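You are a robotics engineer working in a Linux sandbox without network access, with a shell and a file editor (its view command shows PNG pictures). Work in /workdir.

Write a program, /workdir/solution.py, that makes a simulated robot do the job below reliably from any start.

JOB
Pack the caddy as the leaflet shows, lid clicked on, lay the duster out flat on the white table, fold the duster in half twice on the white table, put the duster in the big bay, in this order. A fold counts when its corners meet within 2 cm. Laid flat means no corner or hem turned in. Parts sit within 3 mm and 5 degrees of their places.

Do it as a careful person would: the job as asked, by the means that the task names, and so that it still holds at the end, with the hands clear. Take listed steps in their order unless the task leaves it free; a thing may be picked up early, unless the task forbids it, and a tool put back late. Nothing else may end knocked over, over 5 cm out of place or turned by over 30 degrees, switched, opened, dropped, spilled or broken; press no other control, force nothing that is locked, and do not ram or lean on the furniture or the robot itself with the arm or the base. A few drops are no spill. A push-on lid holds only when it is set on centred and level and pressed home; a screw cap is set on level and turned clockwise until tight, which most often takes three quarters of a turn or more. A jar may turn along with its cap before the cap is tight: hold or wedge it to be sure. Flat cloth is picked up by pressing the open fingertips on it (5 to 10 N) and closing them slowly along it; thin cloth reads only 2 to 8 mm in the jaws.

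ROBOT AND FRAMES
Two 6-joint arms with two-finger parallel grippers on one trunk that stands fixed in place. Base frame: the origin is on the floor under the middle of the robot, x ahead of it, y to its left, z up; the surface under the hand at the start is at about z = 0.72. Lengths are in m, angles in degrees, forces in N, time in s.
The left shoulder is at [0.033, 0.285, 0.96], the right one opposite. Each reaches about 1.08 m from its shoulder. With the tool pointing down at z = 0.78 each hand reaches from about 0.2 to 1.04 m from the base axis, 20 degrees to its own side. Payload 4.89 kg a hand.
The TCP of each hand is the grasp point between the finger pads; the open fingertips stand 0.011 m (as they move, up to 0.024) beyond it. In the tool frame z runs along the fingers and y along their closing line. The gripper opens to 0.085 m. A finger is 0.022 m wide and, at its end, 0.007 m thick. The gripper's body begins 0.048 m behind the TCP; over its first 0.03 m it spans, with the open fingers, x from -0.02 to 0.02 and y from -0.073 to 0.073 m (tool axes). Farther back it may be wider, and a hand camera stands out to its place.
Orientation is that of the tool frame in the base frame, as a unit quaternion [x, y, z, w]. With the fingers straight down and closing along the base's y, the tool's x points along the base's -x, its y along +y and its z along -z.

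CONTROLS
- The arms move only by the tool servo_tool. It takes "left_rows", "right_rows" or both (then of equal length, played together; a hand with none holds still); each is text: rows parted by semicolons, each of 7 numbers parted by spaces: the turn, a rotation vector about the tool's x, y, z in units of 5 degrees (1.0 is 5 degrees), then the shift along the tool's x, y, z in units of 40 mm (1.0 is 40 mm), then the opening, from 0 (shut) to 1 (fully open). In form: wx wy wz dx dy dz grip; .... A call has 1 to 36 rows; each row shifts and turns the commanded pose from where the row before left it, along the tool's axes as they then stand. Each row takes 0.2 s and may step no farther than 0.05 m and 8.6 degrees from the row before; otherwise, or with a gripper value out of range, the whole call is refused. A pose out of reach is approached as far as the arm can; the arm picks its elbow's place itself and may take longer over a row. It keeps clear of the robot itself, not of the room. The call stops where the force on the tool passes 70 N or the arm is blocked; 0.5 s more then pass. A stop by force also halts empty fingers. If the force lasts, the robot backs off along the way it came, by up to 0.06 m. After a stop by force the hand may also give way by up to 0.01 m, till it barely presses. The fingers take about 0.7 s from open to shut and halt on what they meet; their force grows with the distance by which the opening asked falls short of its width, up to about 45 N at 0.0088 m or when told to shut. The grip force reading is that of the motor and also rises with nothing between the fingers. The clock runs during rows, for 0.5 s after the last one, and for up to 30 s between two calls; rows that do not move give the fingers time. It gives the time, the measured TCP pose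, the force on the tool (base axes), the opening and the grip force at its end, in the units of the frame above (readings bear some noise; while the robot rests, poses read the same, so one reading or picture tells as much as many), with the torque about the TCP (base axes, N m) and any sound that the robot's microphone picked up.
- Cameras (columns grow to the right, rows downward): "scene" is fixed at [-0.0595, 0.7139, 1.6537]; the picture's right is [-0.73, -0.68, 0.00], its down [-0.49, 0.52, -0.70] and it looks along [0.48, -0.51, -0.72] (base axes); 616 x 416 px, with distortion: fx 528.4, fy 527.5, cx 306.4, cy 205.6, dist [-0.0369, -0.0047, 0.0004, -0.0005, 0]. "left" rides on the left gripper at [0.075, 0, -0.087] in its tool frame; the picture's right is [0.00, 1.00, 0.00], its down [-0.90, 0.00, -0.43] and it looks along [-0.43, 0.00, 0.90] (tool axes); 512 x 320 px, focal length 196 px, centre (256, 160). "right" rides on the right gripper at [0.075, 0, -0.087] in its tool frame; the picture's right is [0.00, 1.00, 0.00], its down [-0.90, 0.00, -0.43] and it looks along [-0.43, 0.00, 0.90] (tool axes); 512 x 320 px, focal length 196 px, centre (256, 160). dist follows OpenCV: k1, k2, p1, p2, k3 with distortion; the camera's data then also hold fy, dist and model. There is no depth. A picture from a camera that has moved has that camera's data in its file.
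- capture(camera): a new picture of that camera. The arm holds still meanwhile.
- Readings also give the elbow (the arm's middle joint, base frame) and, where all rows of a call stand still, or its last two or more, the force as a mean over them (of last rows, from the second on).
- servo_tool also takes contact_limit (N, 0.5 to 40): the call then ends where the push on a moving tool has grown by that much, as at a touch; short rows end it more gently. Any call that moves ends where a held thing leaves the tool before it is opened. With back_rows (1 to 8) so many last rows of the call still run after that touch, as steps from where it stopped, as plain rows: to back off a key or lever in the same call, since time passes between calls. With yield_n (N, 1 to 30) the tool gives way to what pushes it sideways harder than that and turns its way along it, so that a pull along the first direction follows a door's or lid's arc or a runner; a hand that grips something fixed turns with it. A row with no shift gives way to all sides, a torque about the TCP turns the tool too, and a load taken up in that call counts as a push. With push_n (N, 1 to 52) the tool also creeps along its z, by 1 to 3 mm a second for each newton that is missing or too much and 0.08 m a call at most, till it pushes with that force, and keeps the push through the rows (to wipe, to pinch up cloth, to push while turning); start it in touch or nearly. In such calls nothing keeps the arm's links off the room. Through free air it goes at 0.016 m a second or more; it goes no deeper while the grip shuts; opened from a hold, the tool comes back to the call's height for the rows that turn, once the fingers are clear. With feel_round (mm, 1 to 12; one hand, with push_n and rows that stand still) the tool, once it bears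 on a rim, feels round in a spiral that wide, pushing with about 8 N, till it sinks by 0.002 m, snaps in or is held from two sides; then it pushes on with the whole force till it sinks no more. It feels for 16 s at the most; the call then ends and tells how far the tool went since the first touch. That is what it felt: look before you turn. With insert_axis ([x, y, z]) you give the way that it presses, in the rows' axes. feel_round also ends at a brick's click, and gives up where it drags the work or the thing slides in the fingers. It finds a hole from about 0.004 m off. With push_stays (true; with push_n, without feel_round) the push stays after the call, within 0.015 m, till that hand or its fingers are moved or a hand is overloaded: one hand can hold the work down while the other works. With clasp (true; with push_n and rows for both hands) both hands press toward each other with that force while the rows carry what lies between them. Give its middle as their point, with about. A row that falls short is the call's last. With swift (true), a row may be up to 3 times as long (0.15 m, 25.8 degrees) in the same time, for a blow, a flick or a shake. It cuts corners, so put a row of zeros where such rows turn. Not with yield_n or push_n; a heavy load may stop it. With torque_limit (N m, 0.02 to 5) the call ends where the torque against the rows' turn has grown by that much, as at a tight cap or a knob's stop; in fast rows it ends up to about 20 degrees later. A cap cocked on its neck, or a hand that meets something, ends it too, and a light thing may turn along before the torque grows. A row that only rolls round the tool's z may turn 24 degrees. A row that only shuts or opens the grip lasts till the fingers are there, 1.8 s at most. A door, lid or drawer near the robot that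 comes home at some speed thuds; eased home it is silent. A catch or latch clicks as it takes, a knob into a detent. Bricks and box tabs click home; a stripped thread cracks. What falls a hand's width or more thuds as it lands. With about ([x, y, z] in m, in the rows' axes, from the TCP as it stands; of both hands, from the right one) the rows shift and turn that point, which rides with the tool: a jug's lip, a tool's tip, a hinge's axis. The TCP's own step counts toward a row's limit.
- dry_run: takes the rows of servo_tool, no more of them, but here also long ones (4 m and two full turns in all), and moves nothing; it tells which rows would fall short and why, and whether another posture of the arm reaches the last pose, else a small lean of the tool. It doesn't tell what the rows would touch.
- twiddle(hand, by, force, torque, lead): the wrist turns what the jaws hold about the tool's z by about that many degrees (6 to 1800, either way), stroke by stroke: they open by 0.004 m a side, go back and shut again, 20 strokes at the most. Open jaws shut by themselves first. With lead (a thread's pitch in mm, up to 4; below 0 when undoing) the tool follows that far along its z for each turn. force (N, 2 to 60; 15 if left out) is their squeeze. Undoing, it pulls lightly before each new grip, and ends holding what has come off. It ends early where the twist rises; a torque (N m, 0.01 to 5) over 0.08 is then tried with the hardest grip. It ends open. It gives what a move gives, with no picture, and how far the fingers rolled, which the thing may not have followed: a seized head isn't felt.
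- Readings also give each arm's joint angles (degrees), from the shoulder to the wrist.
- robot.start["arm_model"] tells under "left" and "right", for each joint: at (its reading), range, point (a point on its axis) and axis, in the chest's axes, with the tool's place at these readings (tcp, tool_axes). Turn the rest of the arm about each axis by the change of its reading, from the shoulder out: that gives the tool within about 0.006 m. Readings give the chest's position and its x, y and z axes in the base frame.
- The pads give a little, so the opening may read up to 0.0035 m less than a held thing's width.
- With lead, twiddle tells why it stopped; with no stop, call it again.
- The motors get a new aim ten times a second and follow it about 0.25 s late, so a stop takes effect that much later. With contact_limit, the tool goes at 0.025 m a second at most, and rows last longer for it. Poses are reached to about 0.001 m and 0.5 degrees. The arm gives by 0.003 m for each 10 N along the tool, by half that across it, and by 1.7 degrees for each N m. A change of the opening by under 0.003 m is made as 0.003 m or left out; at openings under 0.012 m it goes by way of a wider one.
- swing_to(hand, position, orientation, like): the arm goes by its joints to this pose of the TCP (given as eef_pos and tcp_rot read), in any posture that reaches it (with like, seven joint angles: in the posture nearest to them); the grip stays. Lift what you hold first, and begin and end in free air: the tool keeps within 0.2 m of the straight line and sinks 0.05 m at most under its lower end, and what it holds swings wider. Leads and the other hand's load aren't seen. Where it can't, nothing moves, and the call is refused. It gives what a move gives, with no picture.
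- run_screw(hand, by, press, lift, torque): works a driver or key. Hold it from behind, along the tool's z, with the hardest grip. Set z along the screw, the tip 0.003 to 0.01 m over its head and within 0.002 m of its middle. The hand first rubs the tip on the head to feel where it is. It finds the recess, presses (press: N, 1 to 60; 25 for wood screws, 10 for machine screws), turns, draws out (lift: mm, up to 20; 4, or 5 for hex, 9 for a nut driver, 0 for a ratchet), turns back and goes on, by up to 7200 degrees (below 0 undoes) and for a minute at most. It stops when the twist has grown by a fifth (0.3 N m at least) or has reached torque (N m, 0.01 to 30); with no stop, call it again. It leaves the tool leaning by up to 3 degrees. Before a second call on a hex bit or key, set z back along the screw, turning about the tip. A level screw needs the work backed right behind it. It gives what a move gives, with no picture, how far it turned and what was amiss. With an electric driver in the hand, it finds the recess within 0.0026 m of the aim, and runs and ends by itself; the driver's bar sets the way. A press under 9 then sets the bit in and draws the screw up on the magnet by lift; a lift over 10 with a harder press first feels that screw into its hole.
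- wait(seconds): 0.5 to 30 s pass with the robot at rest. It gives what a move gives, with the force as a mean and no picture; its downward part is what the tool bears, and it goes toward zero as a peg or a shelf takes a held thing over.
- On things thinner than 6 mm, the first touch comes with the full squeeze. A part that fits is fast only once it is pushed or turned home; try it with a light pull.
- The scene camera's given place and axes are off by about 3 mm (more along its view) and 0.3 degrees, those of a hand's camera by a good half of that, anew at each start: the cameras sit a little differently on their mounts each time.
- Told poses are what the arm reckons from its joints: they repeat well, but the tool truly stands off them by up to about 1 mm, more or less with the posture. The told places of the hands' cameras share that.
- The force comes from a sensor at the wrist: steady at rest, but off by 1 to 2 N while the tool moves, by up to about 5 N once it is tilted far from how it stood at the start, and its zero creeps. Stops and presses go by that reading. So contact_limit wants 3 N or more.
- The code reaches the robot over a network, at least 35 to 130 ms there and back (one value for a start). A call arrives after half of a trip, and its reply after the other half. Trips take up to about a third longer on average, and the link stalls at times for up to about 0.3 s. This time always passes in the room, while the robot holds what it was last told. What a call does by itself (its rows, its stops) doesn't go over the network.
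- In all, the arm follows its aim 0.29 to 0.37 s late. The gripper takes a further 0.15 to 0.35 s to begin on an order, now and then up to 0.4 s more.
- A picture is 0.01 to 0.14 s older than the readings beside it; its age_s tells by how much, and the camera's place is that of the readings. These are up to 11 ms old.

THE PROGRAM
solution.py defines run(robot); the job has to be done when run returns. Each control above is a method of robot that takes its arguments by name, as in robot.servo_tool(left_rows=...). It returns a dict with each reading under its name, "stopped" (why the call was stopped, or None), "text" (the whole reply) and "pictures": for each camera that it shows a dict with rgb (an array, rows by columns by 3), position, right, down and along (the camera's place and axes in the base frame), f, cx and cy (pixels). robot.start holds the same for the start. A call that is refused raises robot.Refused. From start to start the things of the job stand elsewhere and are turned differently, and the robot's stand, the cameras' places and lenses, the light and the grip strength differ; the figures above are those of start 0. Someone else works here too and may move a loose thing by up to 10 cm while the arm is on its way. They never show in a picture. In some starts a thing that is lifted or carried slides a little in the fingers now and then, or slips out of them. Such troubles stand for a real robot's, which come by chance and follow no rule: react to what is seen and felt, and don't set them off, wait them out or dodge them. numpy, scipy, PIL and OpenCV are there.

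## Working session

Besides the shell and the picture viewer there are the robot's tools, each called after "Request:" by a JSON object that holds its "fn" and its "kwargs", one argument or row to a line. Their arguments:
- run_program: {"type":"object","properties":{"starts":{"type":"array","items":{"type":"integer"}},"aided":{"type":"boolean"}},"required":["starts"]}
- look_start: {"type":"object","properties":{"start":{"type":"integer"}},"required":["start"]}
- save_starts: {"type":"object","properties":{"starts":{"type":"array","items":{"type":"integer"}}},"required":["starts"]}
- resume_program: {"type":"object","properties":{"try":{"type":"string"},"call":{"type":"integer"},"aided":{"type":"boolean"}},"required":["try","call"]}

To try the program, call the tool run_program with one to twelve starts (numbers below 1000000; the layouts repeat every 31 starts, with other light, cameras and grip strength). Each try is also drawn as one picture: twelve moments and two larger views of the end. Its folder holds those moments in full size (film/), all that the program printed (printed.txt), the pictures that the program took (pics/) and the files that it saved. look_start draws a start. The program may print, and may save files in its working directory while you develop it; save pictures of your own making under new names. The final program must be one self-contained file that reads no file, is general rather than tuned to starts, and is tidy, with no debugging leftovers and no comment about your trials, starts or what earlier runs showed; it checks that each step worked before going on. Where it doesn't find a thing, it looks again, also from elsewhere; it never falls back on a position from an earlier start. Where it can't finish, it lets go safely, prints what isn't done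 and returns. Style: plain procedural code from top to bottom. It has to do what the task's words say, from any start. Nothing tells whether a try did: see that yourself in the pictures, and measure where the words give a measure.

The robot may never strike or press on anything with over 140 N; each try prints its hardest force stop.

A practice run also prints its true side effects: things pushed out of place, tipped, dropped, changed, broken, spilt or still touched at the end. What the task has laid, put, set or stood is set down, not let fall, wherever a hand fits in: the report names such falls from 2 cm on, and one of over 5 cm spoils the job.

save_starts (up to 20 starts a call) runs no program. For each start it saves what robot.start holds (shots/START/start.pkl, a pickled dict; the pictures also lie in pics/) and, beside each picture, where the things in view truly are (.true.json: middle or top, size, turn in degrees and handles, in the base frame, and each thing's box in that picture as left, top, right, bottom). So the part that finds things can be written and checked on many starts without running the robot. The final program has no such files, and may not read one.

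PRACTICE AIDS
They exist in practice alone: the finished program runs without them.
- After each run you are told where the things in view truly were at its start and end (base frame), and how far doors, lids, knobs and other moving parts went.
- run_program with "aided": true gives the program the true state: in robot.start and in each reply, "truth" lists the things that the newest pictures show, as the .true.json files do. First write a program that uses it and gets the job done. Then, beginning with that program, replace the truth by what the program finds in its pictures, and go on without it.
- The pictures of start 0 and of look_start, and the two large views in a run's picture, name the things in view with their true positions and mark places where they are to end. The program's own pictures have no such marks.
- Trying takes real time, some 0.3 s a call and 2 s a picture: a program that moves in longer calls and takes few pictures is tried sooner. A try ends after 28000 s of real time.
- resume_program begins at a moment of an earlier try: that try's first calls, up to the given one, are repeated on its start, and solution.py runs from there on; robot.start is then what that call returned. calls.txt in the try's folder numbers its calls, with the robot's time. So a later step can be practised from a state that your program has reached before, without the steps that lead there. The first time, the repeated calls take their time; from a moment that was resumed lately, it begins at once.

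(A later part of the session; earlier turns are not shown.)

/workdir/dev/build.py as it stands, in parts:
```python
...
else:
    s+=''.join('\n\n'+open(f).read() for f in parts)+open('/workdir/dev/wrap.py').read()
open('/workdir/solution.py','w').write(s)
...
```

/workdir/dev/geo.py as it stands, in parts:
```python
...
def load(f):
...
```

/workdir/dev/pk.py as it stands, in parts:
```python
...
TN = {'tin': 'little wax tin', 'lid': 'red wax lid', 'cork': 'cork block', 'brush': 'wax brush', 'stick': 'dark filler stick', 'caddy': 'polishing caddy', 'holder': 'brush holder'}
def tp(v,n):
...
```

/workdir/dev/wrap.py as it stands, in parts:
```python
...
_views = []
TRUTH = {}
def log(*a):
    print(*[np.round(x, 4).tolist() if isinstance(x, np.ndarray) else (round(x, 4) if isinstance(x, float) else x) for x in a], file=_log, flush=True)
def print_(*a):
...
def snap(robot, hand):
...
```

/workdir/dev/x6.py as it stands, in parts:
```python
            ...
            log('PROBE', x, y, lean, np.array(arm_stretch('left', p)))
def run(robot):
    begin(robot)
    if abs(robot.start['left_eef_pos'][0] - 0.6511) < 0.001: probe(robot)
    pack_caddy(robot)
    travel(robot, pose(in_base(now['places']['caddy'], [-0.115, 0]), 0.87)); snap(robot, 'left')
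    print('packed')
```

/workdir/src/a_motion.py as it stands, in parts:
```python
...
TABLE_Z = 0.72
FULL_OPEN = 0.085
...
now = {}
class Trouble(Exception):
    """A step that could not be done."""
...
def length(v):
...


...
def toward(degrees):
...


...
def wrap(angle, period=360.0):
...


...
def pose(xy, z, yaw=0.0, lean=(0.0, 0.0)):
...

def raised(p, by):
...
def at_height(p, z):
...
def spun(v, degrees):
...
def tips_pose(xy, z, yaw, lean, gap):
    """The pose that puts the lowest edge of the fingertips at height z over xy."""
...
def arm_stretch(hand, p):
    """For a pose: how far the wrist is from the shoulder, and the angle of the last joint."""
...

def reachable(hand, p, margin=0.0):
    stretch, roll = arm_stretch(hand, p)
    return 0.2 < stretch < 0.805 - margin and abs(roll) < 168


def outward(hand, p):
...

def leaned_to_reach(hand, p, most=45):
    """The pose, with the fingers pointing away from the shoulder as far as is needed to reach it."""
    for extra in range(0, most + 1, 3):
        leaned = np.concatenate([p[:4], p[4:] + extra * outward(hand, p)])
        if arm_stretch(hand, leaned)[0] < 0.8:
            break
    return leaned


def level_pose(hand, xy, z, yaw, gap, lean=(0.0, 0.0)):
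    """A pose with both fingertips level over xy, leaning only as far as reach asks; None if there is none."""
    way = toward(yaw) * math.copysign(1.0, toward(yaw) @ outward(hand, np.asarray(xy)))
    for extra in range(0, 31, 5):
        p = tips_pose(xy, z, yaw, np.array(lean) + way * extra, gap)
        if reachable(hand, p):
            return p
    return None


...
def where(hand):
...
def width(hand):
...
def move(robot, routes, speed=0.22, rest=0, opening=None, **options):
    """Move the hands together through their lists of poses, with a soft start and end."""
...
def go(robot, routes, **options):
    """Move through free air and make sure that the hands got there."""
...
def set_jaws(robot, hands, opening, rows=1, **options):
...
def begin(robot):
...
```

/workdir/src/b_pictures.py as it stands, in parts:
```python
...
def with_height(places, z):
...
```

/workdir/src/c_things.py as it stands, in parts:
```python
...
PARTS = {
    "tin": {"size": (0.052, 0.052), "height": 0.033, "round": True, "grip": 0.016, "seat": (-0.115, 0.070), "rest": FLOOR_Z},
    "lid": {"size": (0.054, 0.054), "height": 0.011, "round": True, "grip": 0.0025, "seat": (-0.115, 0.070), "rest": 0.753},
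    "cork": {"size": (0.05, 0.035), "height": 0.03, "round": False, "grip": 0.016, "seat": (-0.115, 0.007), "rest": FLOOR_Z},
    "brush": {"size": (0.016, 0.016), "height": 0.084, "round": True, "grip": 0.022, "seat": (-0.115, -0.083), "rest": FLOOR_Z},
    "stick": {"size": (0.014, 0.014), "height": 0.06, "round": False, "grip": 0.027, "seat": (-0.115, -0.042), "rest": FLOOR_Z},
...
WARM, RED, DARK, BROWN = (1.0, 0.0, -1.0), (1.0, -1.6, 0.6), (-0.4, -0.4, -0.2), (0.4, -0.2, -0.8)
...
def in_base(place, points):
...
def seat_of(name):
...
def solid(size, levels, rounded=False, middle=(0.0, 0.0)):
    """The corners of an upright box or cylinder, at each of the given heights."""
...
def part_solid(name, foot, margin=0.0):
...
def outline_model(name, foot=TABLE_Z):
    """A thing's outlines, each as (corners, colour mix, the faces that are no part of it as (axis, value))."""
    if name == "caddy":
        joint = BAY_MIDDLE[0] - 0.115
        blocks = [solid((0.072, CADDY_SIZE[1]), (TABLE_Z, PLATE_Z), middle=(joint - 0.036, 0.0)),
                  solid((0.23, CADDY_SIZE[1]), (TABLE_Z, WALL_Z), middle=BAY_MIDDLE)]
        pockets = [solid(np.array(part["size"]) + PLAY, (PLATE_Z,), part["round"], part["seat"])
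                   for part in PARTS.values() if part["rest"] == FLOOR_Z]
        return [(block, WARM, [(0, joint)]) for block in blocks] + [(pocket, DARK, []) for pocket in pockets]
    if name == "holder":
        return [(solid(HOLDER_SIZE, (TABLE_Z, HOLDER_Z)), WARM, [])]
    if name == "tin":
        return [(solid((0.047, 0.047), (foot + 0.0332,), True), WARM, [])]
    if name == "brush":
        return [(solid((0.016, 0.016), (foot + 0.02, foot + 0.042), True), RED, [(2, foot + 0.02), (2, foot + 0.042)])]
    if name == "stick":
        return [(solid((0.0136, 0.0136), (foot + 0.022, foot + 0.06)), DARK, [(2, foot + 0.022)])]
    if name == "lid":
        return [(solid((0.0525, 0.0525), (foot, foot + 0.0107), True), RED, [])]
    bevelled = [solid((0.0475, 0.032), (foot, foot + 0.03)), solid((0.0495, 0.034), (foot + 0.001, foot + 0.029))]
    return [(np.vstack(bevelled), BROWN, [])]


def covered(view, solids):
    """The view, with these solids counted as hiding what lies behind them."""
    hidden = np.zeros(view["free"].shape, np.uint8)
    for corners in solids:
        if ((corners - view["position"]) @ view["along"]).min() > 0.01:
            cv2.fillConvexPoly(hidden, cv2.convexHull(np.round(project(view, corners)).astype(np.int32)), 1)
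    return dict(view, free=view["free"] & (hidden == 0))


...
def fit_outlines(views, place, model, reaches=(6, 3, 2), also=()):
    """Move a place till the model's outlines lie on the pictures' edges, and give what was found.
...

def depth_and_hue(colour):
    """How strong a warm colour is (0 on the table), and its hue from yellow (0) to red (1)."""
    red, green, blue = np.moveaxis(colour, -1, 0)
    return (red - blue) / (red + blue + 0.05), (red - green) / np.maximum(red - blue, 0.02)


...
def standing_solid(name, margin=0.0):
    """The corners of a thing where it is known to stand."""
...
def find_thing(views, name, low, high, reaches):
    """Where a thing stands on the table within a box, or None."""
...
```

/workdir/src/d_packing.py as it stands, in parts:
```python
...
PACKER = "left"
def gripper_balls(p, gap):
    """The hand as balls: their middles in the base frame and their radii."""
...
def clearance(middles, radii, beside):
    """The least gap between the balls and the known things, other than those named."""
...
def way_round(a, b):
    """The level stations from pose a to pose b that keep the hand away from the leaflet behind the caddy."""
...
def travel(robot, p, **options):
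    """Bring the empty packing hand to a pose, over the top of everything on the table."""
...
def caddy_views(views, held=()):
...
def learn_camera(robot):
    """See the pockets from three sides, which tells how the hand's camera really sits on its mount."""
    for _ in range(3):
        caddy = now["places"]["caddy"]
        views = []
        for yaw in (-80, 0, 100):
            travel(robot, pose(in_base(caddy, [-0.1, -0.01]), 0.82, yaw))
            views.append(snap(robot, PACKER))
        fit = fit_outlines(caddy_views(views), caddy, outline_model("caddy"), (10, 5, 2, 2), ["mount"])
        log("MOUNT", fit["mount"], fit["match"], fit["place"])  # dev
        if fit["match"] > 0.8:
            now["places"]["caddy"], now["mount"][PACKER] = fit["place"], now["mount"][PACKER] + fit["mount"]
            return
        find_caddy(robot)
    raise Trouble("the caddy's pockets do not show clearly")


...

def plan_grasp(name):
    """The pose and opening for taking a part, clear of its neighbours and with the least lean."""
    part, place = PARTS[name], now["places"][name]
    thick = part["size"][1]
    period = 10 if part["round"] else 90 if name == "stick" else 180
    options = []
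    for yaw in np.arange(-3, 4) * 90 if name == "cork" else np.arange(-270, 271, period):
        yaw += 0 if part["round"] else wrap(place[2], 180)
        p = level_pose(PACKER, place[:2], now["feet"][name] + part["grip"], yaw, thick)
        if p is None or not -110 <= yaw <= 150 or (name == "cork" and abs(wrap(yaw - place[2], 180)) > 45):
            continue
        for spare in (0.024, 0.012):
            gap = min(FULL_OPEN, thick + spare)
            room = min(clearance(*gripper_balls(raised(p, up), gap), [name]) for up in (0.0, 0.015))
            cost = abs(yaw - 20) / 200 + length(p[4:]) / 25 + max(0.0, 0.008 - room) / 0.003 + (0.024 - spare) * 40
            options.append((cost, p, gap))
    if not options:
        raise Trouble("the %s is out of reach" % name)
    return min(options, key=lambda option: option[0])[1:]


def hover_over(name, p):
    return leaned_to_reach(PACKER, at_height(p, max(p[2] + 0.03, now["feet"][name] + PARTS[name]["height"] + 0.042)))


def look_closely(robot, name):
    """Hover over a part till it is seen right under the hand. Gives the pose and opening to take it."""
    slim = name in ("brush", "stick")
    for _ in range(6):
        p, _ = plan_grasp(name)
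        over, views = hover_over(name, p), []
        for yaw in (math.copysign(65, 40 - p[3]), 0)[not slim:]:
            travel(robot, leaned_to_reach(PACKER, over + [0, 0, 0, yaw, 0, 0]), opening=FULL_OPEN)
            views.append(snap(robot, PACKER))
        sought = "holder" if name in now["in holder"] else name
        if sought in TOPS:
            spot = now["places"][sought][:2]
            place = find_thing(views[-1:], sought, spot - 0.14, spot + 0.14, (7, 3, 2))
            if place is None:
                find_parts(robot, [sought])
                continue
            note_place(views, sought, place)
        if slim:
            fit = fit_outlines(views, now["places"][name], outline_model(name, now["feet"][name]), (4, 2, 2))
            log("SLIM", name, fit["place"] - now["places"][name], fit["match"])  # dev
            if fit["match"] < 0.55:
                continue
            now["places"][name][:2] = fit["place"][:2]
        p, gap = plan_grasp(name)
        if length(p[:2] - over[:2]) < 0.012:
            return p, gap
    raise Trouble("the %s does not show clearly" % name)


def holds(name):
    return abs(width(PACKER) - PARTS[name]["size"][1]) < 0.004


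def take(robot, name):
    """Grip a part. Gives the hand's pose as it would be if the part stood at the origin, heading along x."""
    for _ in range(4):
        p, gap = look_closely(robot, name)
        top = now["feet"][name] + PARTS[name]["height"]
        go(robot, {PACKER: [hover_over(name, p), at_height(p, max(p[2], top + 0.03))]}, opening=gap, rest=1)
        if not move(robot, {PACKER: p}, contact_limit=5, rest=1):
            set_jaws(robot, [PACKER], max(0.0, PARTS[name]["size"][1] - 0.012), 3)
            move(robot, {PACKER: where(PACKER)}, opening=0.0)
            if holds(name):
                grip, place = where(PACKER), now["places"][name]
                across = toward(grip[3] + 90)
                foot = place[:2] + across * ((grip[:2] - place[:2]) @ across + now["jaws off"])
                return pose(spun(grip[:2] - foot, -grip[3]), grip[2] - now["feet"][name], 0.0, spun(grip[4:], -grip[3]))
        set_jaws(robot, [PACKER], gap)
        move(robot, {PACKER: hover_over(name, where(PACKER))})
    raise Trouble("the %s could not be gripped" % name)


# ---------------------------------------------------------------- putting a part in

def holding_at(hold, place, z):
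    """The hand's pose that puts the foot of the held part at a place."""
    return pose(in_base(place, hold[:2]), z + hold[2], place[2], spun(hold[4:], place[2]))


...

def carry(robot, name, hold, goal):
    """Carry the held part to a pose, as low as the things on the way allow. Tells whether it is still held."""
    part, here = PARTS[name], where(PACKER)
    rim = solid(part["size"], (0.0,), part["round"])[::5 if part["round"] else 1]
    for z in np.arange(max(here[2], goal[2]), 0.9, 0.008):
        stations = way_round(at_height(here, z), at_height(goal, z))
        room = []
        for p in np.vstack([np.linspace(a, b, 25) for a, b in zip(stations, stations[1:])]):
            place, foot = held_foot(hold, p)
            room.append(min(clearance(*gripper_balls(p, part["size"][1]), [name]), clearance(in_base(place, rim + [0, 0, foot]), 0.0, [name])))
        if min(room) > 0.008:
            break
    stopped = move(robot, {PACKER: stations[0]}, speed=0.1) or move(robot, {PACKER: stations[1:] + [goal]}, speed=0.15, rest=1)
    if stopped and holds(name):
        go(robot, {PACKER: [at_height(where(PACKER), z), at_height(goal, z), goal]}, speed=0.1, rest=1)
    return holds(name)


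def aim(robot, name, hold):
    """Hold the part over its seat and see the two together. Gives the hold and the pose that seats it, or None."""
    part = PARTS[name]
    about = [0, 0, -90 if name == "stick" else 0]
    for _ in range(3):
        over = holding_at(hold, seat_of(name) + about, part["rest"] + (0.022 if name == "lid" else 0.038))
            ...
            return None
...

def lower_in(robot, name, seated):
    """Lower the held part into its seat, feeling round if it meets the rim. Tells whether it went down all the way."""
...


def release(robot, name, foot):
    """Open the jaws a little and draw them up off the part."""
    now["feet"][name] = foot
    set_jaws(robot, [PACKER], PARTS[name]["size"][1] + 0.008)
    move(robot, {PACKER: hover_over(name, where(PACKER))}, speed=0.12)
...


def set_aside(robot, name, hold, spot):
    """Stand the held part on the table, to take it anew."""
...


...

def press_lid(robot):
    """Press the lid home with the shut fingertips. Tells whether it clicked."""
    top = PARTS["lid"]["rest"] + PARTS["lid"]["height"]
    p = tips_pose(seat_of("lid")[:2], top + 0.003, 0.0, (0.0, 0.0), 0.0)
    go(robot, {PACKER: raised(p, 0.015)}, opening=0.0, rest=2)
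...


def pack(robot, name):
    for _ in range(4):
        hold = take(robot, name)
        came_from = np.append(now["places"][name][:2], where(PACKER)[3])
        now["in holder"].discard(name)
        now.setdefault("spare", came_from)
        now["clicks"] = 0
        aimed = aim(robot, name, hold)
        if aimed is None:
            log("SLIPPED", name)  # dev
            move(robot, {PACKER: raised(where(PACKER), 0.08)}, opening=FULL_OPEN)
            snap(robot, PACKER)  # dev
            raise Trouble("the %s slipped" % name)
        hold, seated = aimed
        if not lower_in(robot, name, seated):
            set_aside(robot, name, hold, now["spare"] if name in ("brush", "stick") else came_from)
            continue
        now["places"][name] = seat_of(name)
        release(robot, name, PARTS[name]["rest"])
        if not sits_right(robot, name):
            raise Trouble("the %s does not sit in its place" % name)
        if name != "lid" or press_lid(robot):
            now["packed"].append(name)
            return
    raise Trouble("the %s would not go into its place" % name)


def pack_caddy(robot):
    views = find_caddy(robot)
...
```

```bash
cd /workdir && python3 - <<'E'
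import re
def sub(f,a,b):
    s=open(f).read(); assert s.count(a)==1,(f,a,s.count(a)); open(f,'w').write(s.replace(a,b))
A='src/a_motion.py'
sub(A,'''def reachable(hand, p, margin=0.0):
    stretch, roll = arm_stretch(hand, p)
    return 0.2 < stretch < 0.805 - margin and abs(roll) < 168''','''def reachable(hand, p):
    stretch, roll = arm_stretch(hand, p)
    return 0.165 < stretch < 0.805 and abs(roll) < 168''')
sub(A,'''def leaned_to_reach(hand, p, most=45):
    """The pose, with the fingers pointing away from the shoulder as far as is needed to reach it."""
    for extra in range(0, most + 1, 3):
        leaned = np.concatenate([p[:4], p[4:] + extra * outward(hand, p)])
        if arm_stretch(hand, leaned)[0] < 0.8:
            break
    return leaned''','''def leaned_to_reach(hand, p):
    """The pose, with the fingers pointing away from the shoulder or toward it as far as is needed to reach it."""
    way = outward(hand, p) * (1 if arm_stretch(hand, p)[0] > 0.5 else -1)
    for extra in range(0, 46, 3):
        leaned = np.concatenate([p[:4], p[4:] + extra * way])
        if 0.16 < arm_stretch(hand, leaned)[0] < 0.8:
            break
    return leaned''')
sub(A,'''def level_pose(hand, xy, z, yaw, gap, lean=(0.0, 0.0)):
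    """A pose with both fingertips level over xy, leaning only as far as reach asks; None if there is none."""
    way = toward(yaw) * math.copysign(1.0, toward(yaw) @ outward(hand, np.asarray(xy)))
    for extra in range(0, 31, 5):
        p = tips_pose(xy, z, yaw, np.array(lean) + way * extra, gap)
        if reachable(hand, p):
            return p
    return None''','''def level_poses(hand, xy, z, yaw, gap, lean=(0.0, 0.0), most=30):
    """The poses in reach that have both fingertips level over xy, the most upright first."""
    for extra in sorted(range(-most, most + 1, 5), key=abs):
        p = tips_pose(xy, z, yaw, np.array(lean) + toward(yaw) * extra, gap)
        if reachable(hand, p):
            yield p


def level_pose(hand, xy, z, yaw, gap, lean=(0.0, 0.0)):
    return next(level_poses(hand, xy, z, yaw, gap, lean), None)''')
C='src/c_things.py'
sub(C,'''def depth_and_hue(colour):''','''def refit(views, place, model, also=()):
    """Fit a thing that has hardly moved, trying further starts where the outlines lock onto the wrong edges."""
    fits = [fit_outlines(views, place, model, (3, 2, 2), also)]
    for start in ((0.0, 0.0), (0.004, 0.0), (-0.004, 0.0), (0.0, 0.004), (0.0, -0.004)):
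        if max(fit["match"] for fit in fits) < 0.85:
            fits.append(fit_outlines(views, place + [*start, 0.0], model, (4, 2, 2) if any(start) else (10, 4, 2), also))
    return max(fits, key=lambda fit: fit["match"])


def depth_and_hue(colour):''')
sub(C,'''        return [(block, WARM, [(0, joint)]) for block in blocks] + [(pocket, DARK, []) for pocket in pockets]''',
'''        return [(block, WARM, [(0, joint)]) for block in blocks] + [(pocket, DARK, []) for pocket in pockets]''')
sub(C,'''def covered(view, solids):''','''def held_model(name, foot):
    """The outlines of a part in the jaws."""
    if name in ("brush", "stick"):
        lower_end = solid(np.array(PARTS[name]["size"]) - 0.0004, (foot, foot + 0.03), name == "brush")
        return [(lower_end, RED if name == "brush" else DARK, [(2, foot + 0.03)])]
    return outline_model(name, foot)


def covered(view, solids):''')

D='src/d_packing.py'
s=open(D).read()
a=s.index('def plan_grasp(name):'); b=s.index('def hover_over(name, p):')
s=s[:a]+'''def hold_of(p, xy, foot):
    """A hand's pose as it would be if the part that it grips stood at the origin and the hand headed along x."""
    return pose(spun(p[:2] - xy, -p[3]), p[2] - foot, 0.0, spun(p[4:], -p[3]))


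def holding_at(hold, place, z):
    """The hand's pose that puts the foot of the held part at a place."""
    return pose(in_base(place, hold[:2]), z + hold[2], place[2], spun(hold[4:], place[2]))


def held_foot(hold, p):
    return np.append(p[:2] - spun(hold[:2], p[3]), p[3]), p[2] - hold[2]


def seated_pose(name, hold):
    """The hand's pose that seats a part. The stick goes in with the jaws across the row of pockets."""
    return holding_at(hold, seat_of(name) + [0, 0, -90 if name == "stick" else 0], PARTS[name]["rest"])


def plan_grasp(name):
    """The pose and opening for taking a part, clear of its neighbours and with the least lean, and what it will read.

    A cork that is only in reach by its ends is taken so, to be brought nearer."""
    part, place, foot = PARTS[name], now["places"][name], now["feet"][name]
    options = []
    for yaw in np.arange(-110, 151, 10) if part["round"] else wrap(place[2], 90) + np.arange(-90, 181, 90):
        by_ends = name == "cork" and abs(wrap(yaw - place[2], 180)) > 45
        thick = part["size"][0 if by_ends else 1]
        for p in level_poses(PACKER, place[:2], foot + part["grip"], yaw, thick, most=40):
            if by_ends or reachable(PACKER, seated_pose(name, hold_of(p, place[:2], foot))):
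                for spare in (0.024, 0.012):
                    room = min(clearance(*gripper_balls(raised(p, up), thick + spare), [name]) for up in (0.0, 0.015))
                    cost = abs(yaw - 20) / 200 + length(p[4:]) / 25 + max(0.0, 0.008 - room) / 0.003 + (0.024 - spare) * 40
                    options.append((cost + 2 * by_ends, p, thick + spare, thick))
                break
    if not options:
        raise Trouble("the %s is out of reach" % name)
    return min(options, key=lambda option: option[0])[1:]


'''+s[b:]
a=s.index('def holding_at(hold, place, z):',s.index('def take(robot')); b=s.index('def carry(robot')
s=s[:a]+s[b:]
s=s.replace('p, _ = plan_grasp(name)','p = plan_grasp(name)[0]')
s=s.replace('''        p, gap = plan_grasp(name)
        if length(p[:2] - over[:2]) < 0.012:
            return p, gap
''','''        grasp = plan_grasp(name)
        if length(grasp[0][:2] - over[:2]) < 0.012:
            return grasp
''').replace("Gives the pose and opening to take it.","Gives the plan to take it.")
a=s.index('def holds(name):'); b=s.index('# ---------------------------------------------------------------- putting a part in')
s=s[:a]+'''def holds():
    return abs(width(PACKER) - now["thick"]) < 0.004


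def take(robot, name):
    """Grip a part, and give the hold."""
    for _ in range(4):
        p, gap, now["thick"] = look_closely(robot, name)
        top = now["feet"][name] + PARTS[name]["height"]
        go(robot, {PACKER: [hover_over(name, p), at_height(p, max(p[2], top + 0.03))]}, opening=gap, rest=1)
        if not move(robot, {PACKER: p}, contact_limit=5, rest=1):
            set_jaws(robot, [PACKER], max(0.0, now["thick"] - 0.012), 3)
            move(robot, {PACKER: where(PACKER)}, opening=0.0)
            if holds():
                grip, place = where(PACKER), now["places"][name]
                across = toward(grip[3] + 90)
                return hold_of(grip, place[:2] + across * ((grip[:2] - place[:2]) @ across + now["jaws off"]), now["feet"][name])
        set_jaws(robot, [PACKER], gap)
        move(robot, {PACKER: hover_over(name, where(PACKER))})
    raise Trouble("the %s could not be gripped" % name)


'''+s[b:]
s=s.replace('holds(name)','holds()')
s=s.replace('''    for z in np.arange(max(here[2], goal[2]), 0.9, 0.008):''','''    for z in goal[2] + np.arange(0.0, 0.12, 0.008):''')
s=s.replace('''        stations = way_round(at_height(here, z), at_height(goal, z))
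        room''','''        stations = way_round(at_height(here, max(z, here[2])), at_height(goal, z))
        room''')
s=s.replace('gripper_balls(p, part["size"][1]), [name]), clearance','gripper_balls(p, now["thick"]), [name]), clearance')
a=s.index('def aim(robot, name, hold):'); b=s.index('def lower_in(')
s=s[:a]+'''def note_caddy(place):
    now["places"]["caddy"] = place
    now["places"].update({name: seat_of(name) for name in now["packed"]})


def refit_caddy(view, hiding):
    """Correct the caddy's place from a close view. Tells whether it showed there."""
    fit = refit(caddy_views([view], hiding), now["places"]["caddy"], outline_model("caddy"))
    log("CADDY", fit["place"] - now["places"]["caddy"], fit["match"])  # dev
    if fit["match"] > 0.75:
        note_caddy(fit["place"])
    return fit["match"] > 0.75


def aim(robot, name, hold):
    """Hold the part over its seat and see the two together. Gives the hold as it is seen, or None if the part is lost."""
    for _ in range(4):
        over = raised(seated_pose(name, hold), {"lid": 0.022, "tin": 0.038, "cork": 0.038}.get(name, 0.054))
        if not carry(robot, name, hold, over):
            return None
        view = snap(robot, PACKER)
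        place, foot = held_foot(hold, view["pose"])
        fit = refit([view], place, held_model(name, foot), ["rise"] * (name in ("tin", "lid")))
        off = spun(fit["place"][:2] - place[:2], -place[2])
        log("HELD", name, off, fit["rise"], fit["match"], place[:2], foot, TRUTH.get(TN[name], {}).get("centre"), TRUTH.get(TN[name], {}).get("tilt"))  # dev
        if fit["match"] > 0.7 and name in ("tin", "lid"):
            hold = hold - [*off, fit["rise"], 0, 0, 0]
            now["jaws off"] = np.clip(now["jaws off"] + off[1], -0.002, 0.002)
        if refit_caddy(view, [in_base(place, part_solid(name, foot, 0.004))]):
            return hold
        go(robot, {PACKER: leaned_to_reach(PACKER, raised(over, 0.14))}, rest=1)
        spot = now["places"]["caddy"][:2]
        place, foot = held_foot(hold, where(PACKER))
        view = covered(snap(robot, PACKER), [in_base(place, part_solid(name, foot, 0.004))])
        place = find_thing([view], "caddy", spot - 0.14, spot + 0.14, (8, 4, 2))
        if place is not None:
            note_caddy(place)
    raise Trouble("the caddy does not show clearly")


'''+s[b:]
s=s.replace('''set_jaws(robot, [PACKER], PARTS[name]["size"][1] + 0.008)''','''set_jaws(robot, [PACKER], now["thick"] + 0.008)''')
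a=s.index('def set_aside('); b=s.index('def press_lid(')
s=s[:a]+'''def free_spot(name):
    """A clear place on the table beside the caddy, well within reach."""
    spots = [in_base(now["places"]["caddy"], [ahead, aside]) for ahead in np.arange(-0.13, 0.1, 0.02) for aside in np.arange(-0.32, -0.16, 0.02)]
    room = [min(0.075, clearance(with_height([spot], TABLE_Z), 0.0, [name])) - 0.1 * abs(length(spot - now["shoulder"][PACKER][:2]) - 0.6)
            for spot in spots]
    return spots[int(np.argmax(room))]


def set_aside(robot, name, hold):
    """Stand the held part on the table, to take it anew."""
    move(robot, {PACKER: raised(where(PACKER), 0.022)}, speed=0.05)
    by_ends = now["thick"] > PARTS[name]["size"][1]
    place = np.append(free_spot(name), -50.0 if by_ends else 0.0)
    if carry(robot, name, hold, holding_at(hold, place, TABLE_Z + 0.02)):
        move(robot, {PACKER: holding_at(hold, place, TABLE_Z - 0.002)}, contact_limit=4)
        now["places"][name] = place + [0, 0, 90 * by_ends]
        release(robot, name, TABLE_Z)


def sits_right(robot, name):
    """Look at a part that was just let go in its seat."""
    view = snap(robot, PACKER)
    refit_caddy(view, [standing_solid(name, 0.004)])
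    now["places"][name] = seat_of(name)
    fit = fit_outlines([view], seat_of(name), outline_model(name, PARTS[name]["rest"]), (5, 2))
    log("SITS", name, fit["place"] - seat_of(name), fit["match"])  # dev
    return fit["match"] > 0.35 and length(fit["place"][:2] - seat_of(name)[:2]) < 0.004


'''+s[b:]
s=s.replace('''    p = tips_pose(seat_of("lid")[:2], top + 0.003, 0.0, (0.0, 0.0), 0.0)''','''    p = level_pose(PACKER, seat_of("lid")[:2], top + 0.003, 0.0, 0.0)''')
a=s.index('def pack(robot, name):'); b=s.index('def pack_caddy(')
s=s[:a]+'''def pack(robot, name):
    for _ in range(5):
        hold = take(robot, name)
        now["in holder"].discard(name)
        now["clicks"] = 0
        if now["thick"] > PARTS[name]["size"][1]:
            set_aside(robot, name, hold)
            continue
        hold = aim(robot, name, hold)
        if hold is None:
            log("SLIPPED", name)  # dev
            move(robot, {PACKER: raised(where(PACKER), 0.08)}, opening=FULL_OPEN)
            snap(robot, PACKER)  # dev
            raise Trouble("the %s slipped" % name)
        if not lower_in(robot, name, seated_pose(name, hold)):
            set_aside(robot, name, hold)
            continue
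        now["places"][name] = seat_of(name)
        release(robot, name, PARTS[name]["rest"])
        if not sits_right(robot, name):
            raise Trouble("the %s does not sit in its place" % name)
        if name != "lid" or press_lid(robot):
            now["packed"].append(name)
            return
    raise Trouble("the %s would not go into its place" % name)


'''+s[b:]
s=s.replace('''travel(robot, pose(in_base(caddy, [-0.1, -0.01]), 0.82, yaw))''','''travel(robot, leaned_to_reach(PACKER, pose(in_base(caddy, [-0.1, -0.01]), 0.82, yaw)))''')
open(D,'w').write(s)
W='dev/wrap.py'
sub(W,"TRUTH = {}\n","TRUTH = {}\nTN = {'tin': 'little wax tin', 'lid': 'red wax lid', 'cork': 'cork block', 'brush': 'wax brush', 'stick': 'dark filler stick', 'caddy': 'polishing caddy', 'holder': 'brush holder'}\n")
open('dev/x6.py','w').write('''def run(robot):
    begin(robot)
    pack_caddy(robot)
    travel(robot, leaned_to_reach('left', pose(in_base(now['places']['caddy'], [-0.115, 0]), 0.87))); snap(robot, 'left')
    print('packed')
''')
E
python3 dev/build.py dev/x6.py && cat > dev/t.py <<'E'
from pk import *
import time
for s in (0,17,30,20,6):
    T={}
    for f in glob.glob('shots/%d/pics/*.true.json'%s):
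        d=json.load(open(f)); d=d if isinstance(d,list) else d.get('things',d)
        for t in d: T[t['name']]=t
    v={'truth':T}
    now['places']={n:tp(v,n) for n in TN if TN[n] in T}; now['feet']={n:0.72 for n in PARTS}; now['feet'].update(brush=.725,stick=.725)
    for n in PARTS:
        if n in now['places']:
            t0=time.time(); g=plan_grasp(n); print(s,n,np.round(g[0],3),round(g[1],3),g[2],round(time.time()-t0,2))
    print(free_spot('cork'))
E
python3 dev/t.py
```

```text
0 tin [ 0.294  0.031  0.758 20.    -4.698 -1.71 ] 0.076 0.052 0.04
0 lid [ 0.559 -0.061  0.744 20.    -4.698 -1.71 ] 0.078 0.054 0.04
0 cork [3.88e-01 3.00e-02 7.59e-01 8.40e+01 0.00e+00 0.00e+00] 0.059 0.035 0.01
0 brush [ 0.497  0.043  0.771 20.     0.     0.   ] 0.04 0.016 0.04
0 stick [0.547 0.043 0.776 0.    0.    0.   ] 0.038 0.014 0.01
[ 0.378 -0.09 ]
17 tin [ 0.616  0.1    0.757 20.     0.     0.   ] 0.076 0.052 0.04
17 lid [ 0.798  0.045  0.743 20.     0.     0.   ] 0.078 0.054 0.04
17 cork [  0.974   0.088   0.761 -39.     15.543 -12.586] 0.059 0.035 0.01
17 brush [ 0.724  0.16   0.771 20.     0.     0.   ] 0.04 0.016 0.04
17 stick [0.774 0.163 0.776 3.    0.    0.   ] 0.038 0.014 0.01
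[ 0.578 -0.01 ]
30 tin [ 0.621  0.079  0.757 20.     0.     0.   ] 0.076 0.052 0.04
30 lid [ 0.701  0.083  0.743 20.     0.     0.   ] 0.078 0.054 0.04
30 cork [ 9.1100e-01 -3.8000e-02  7.5900e-01 -3.9000e+01  1.1657e+01 -9.4400e+00] 0.074 0.05 0.0
30 brush [ 0.822  0.109  0.771 20.     0.     0.   ] 0.04 0.016 0.02
30 stick [0.872 0.111 0.776 1.    0.    0.   ] 0.038 0.014 0.0
[ 0.578 -0.02 ]
20 tin [ 0.588  0.177  0.757 20.     0.     0.   ] 0.076 0.052 0.04
20 lid [ 0.878  0.097  0.743 20.     0.     0.   ] 0.078 0.054 0.04
20 cork [ 0.943  0.198  0.759 92.     0.     0.   ] 0.059 0.035 0.01
20 brush [ 0.749  0.2    0.771 20.     0.     0.   ] 0.04 0.016 0.04
20 stick [  0.793   0.175   0.776 -30.      0.      0.   ] 0.038 0.014 0.01
[0.578 0.06 ]
6 tin [ 0.734  0.093  0.757 20.     0.     0.   ] 0.076 0.052 0.04
6 lid [ 0.915  0.011  0.744 10.     9.848  1.736] 0.078 0.054 0.06
6 cork [  0.645   0.155   0.759 -51.      0.      0.   ] 0.059 0.035 0.01
6 brush [ 0.83   0.112  0.771 20.     0.     0.   ] 0.04 0.016 0.03
6 stick [ 0.879  0.121  0.776 10.     0.     0.   ] 0.038 0.014 0.0
[0.578 0.11 ]
```

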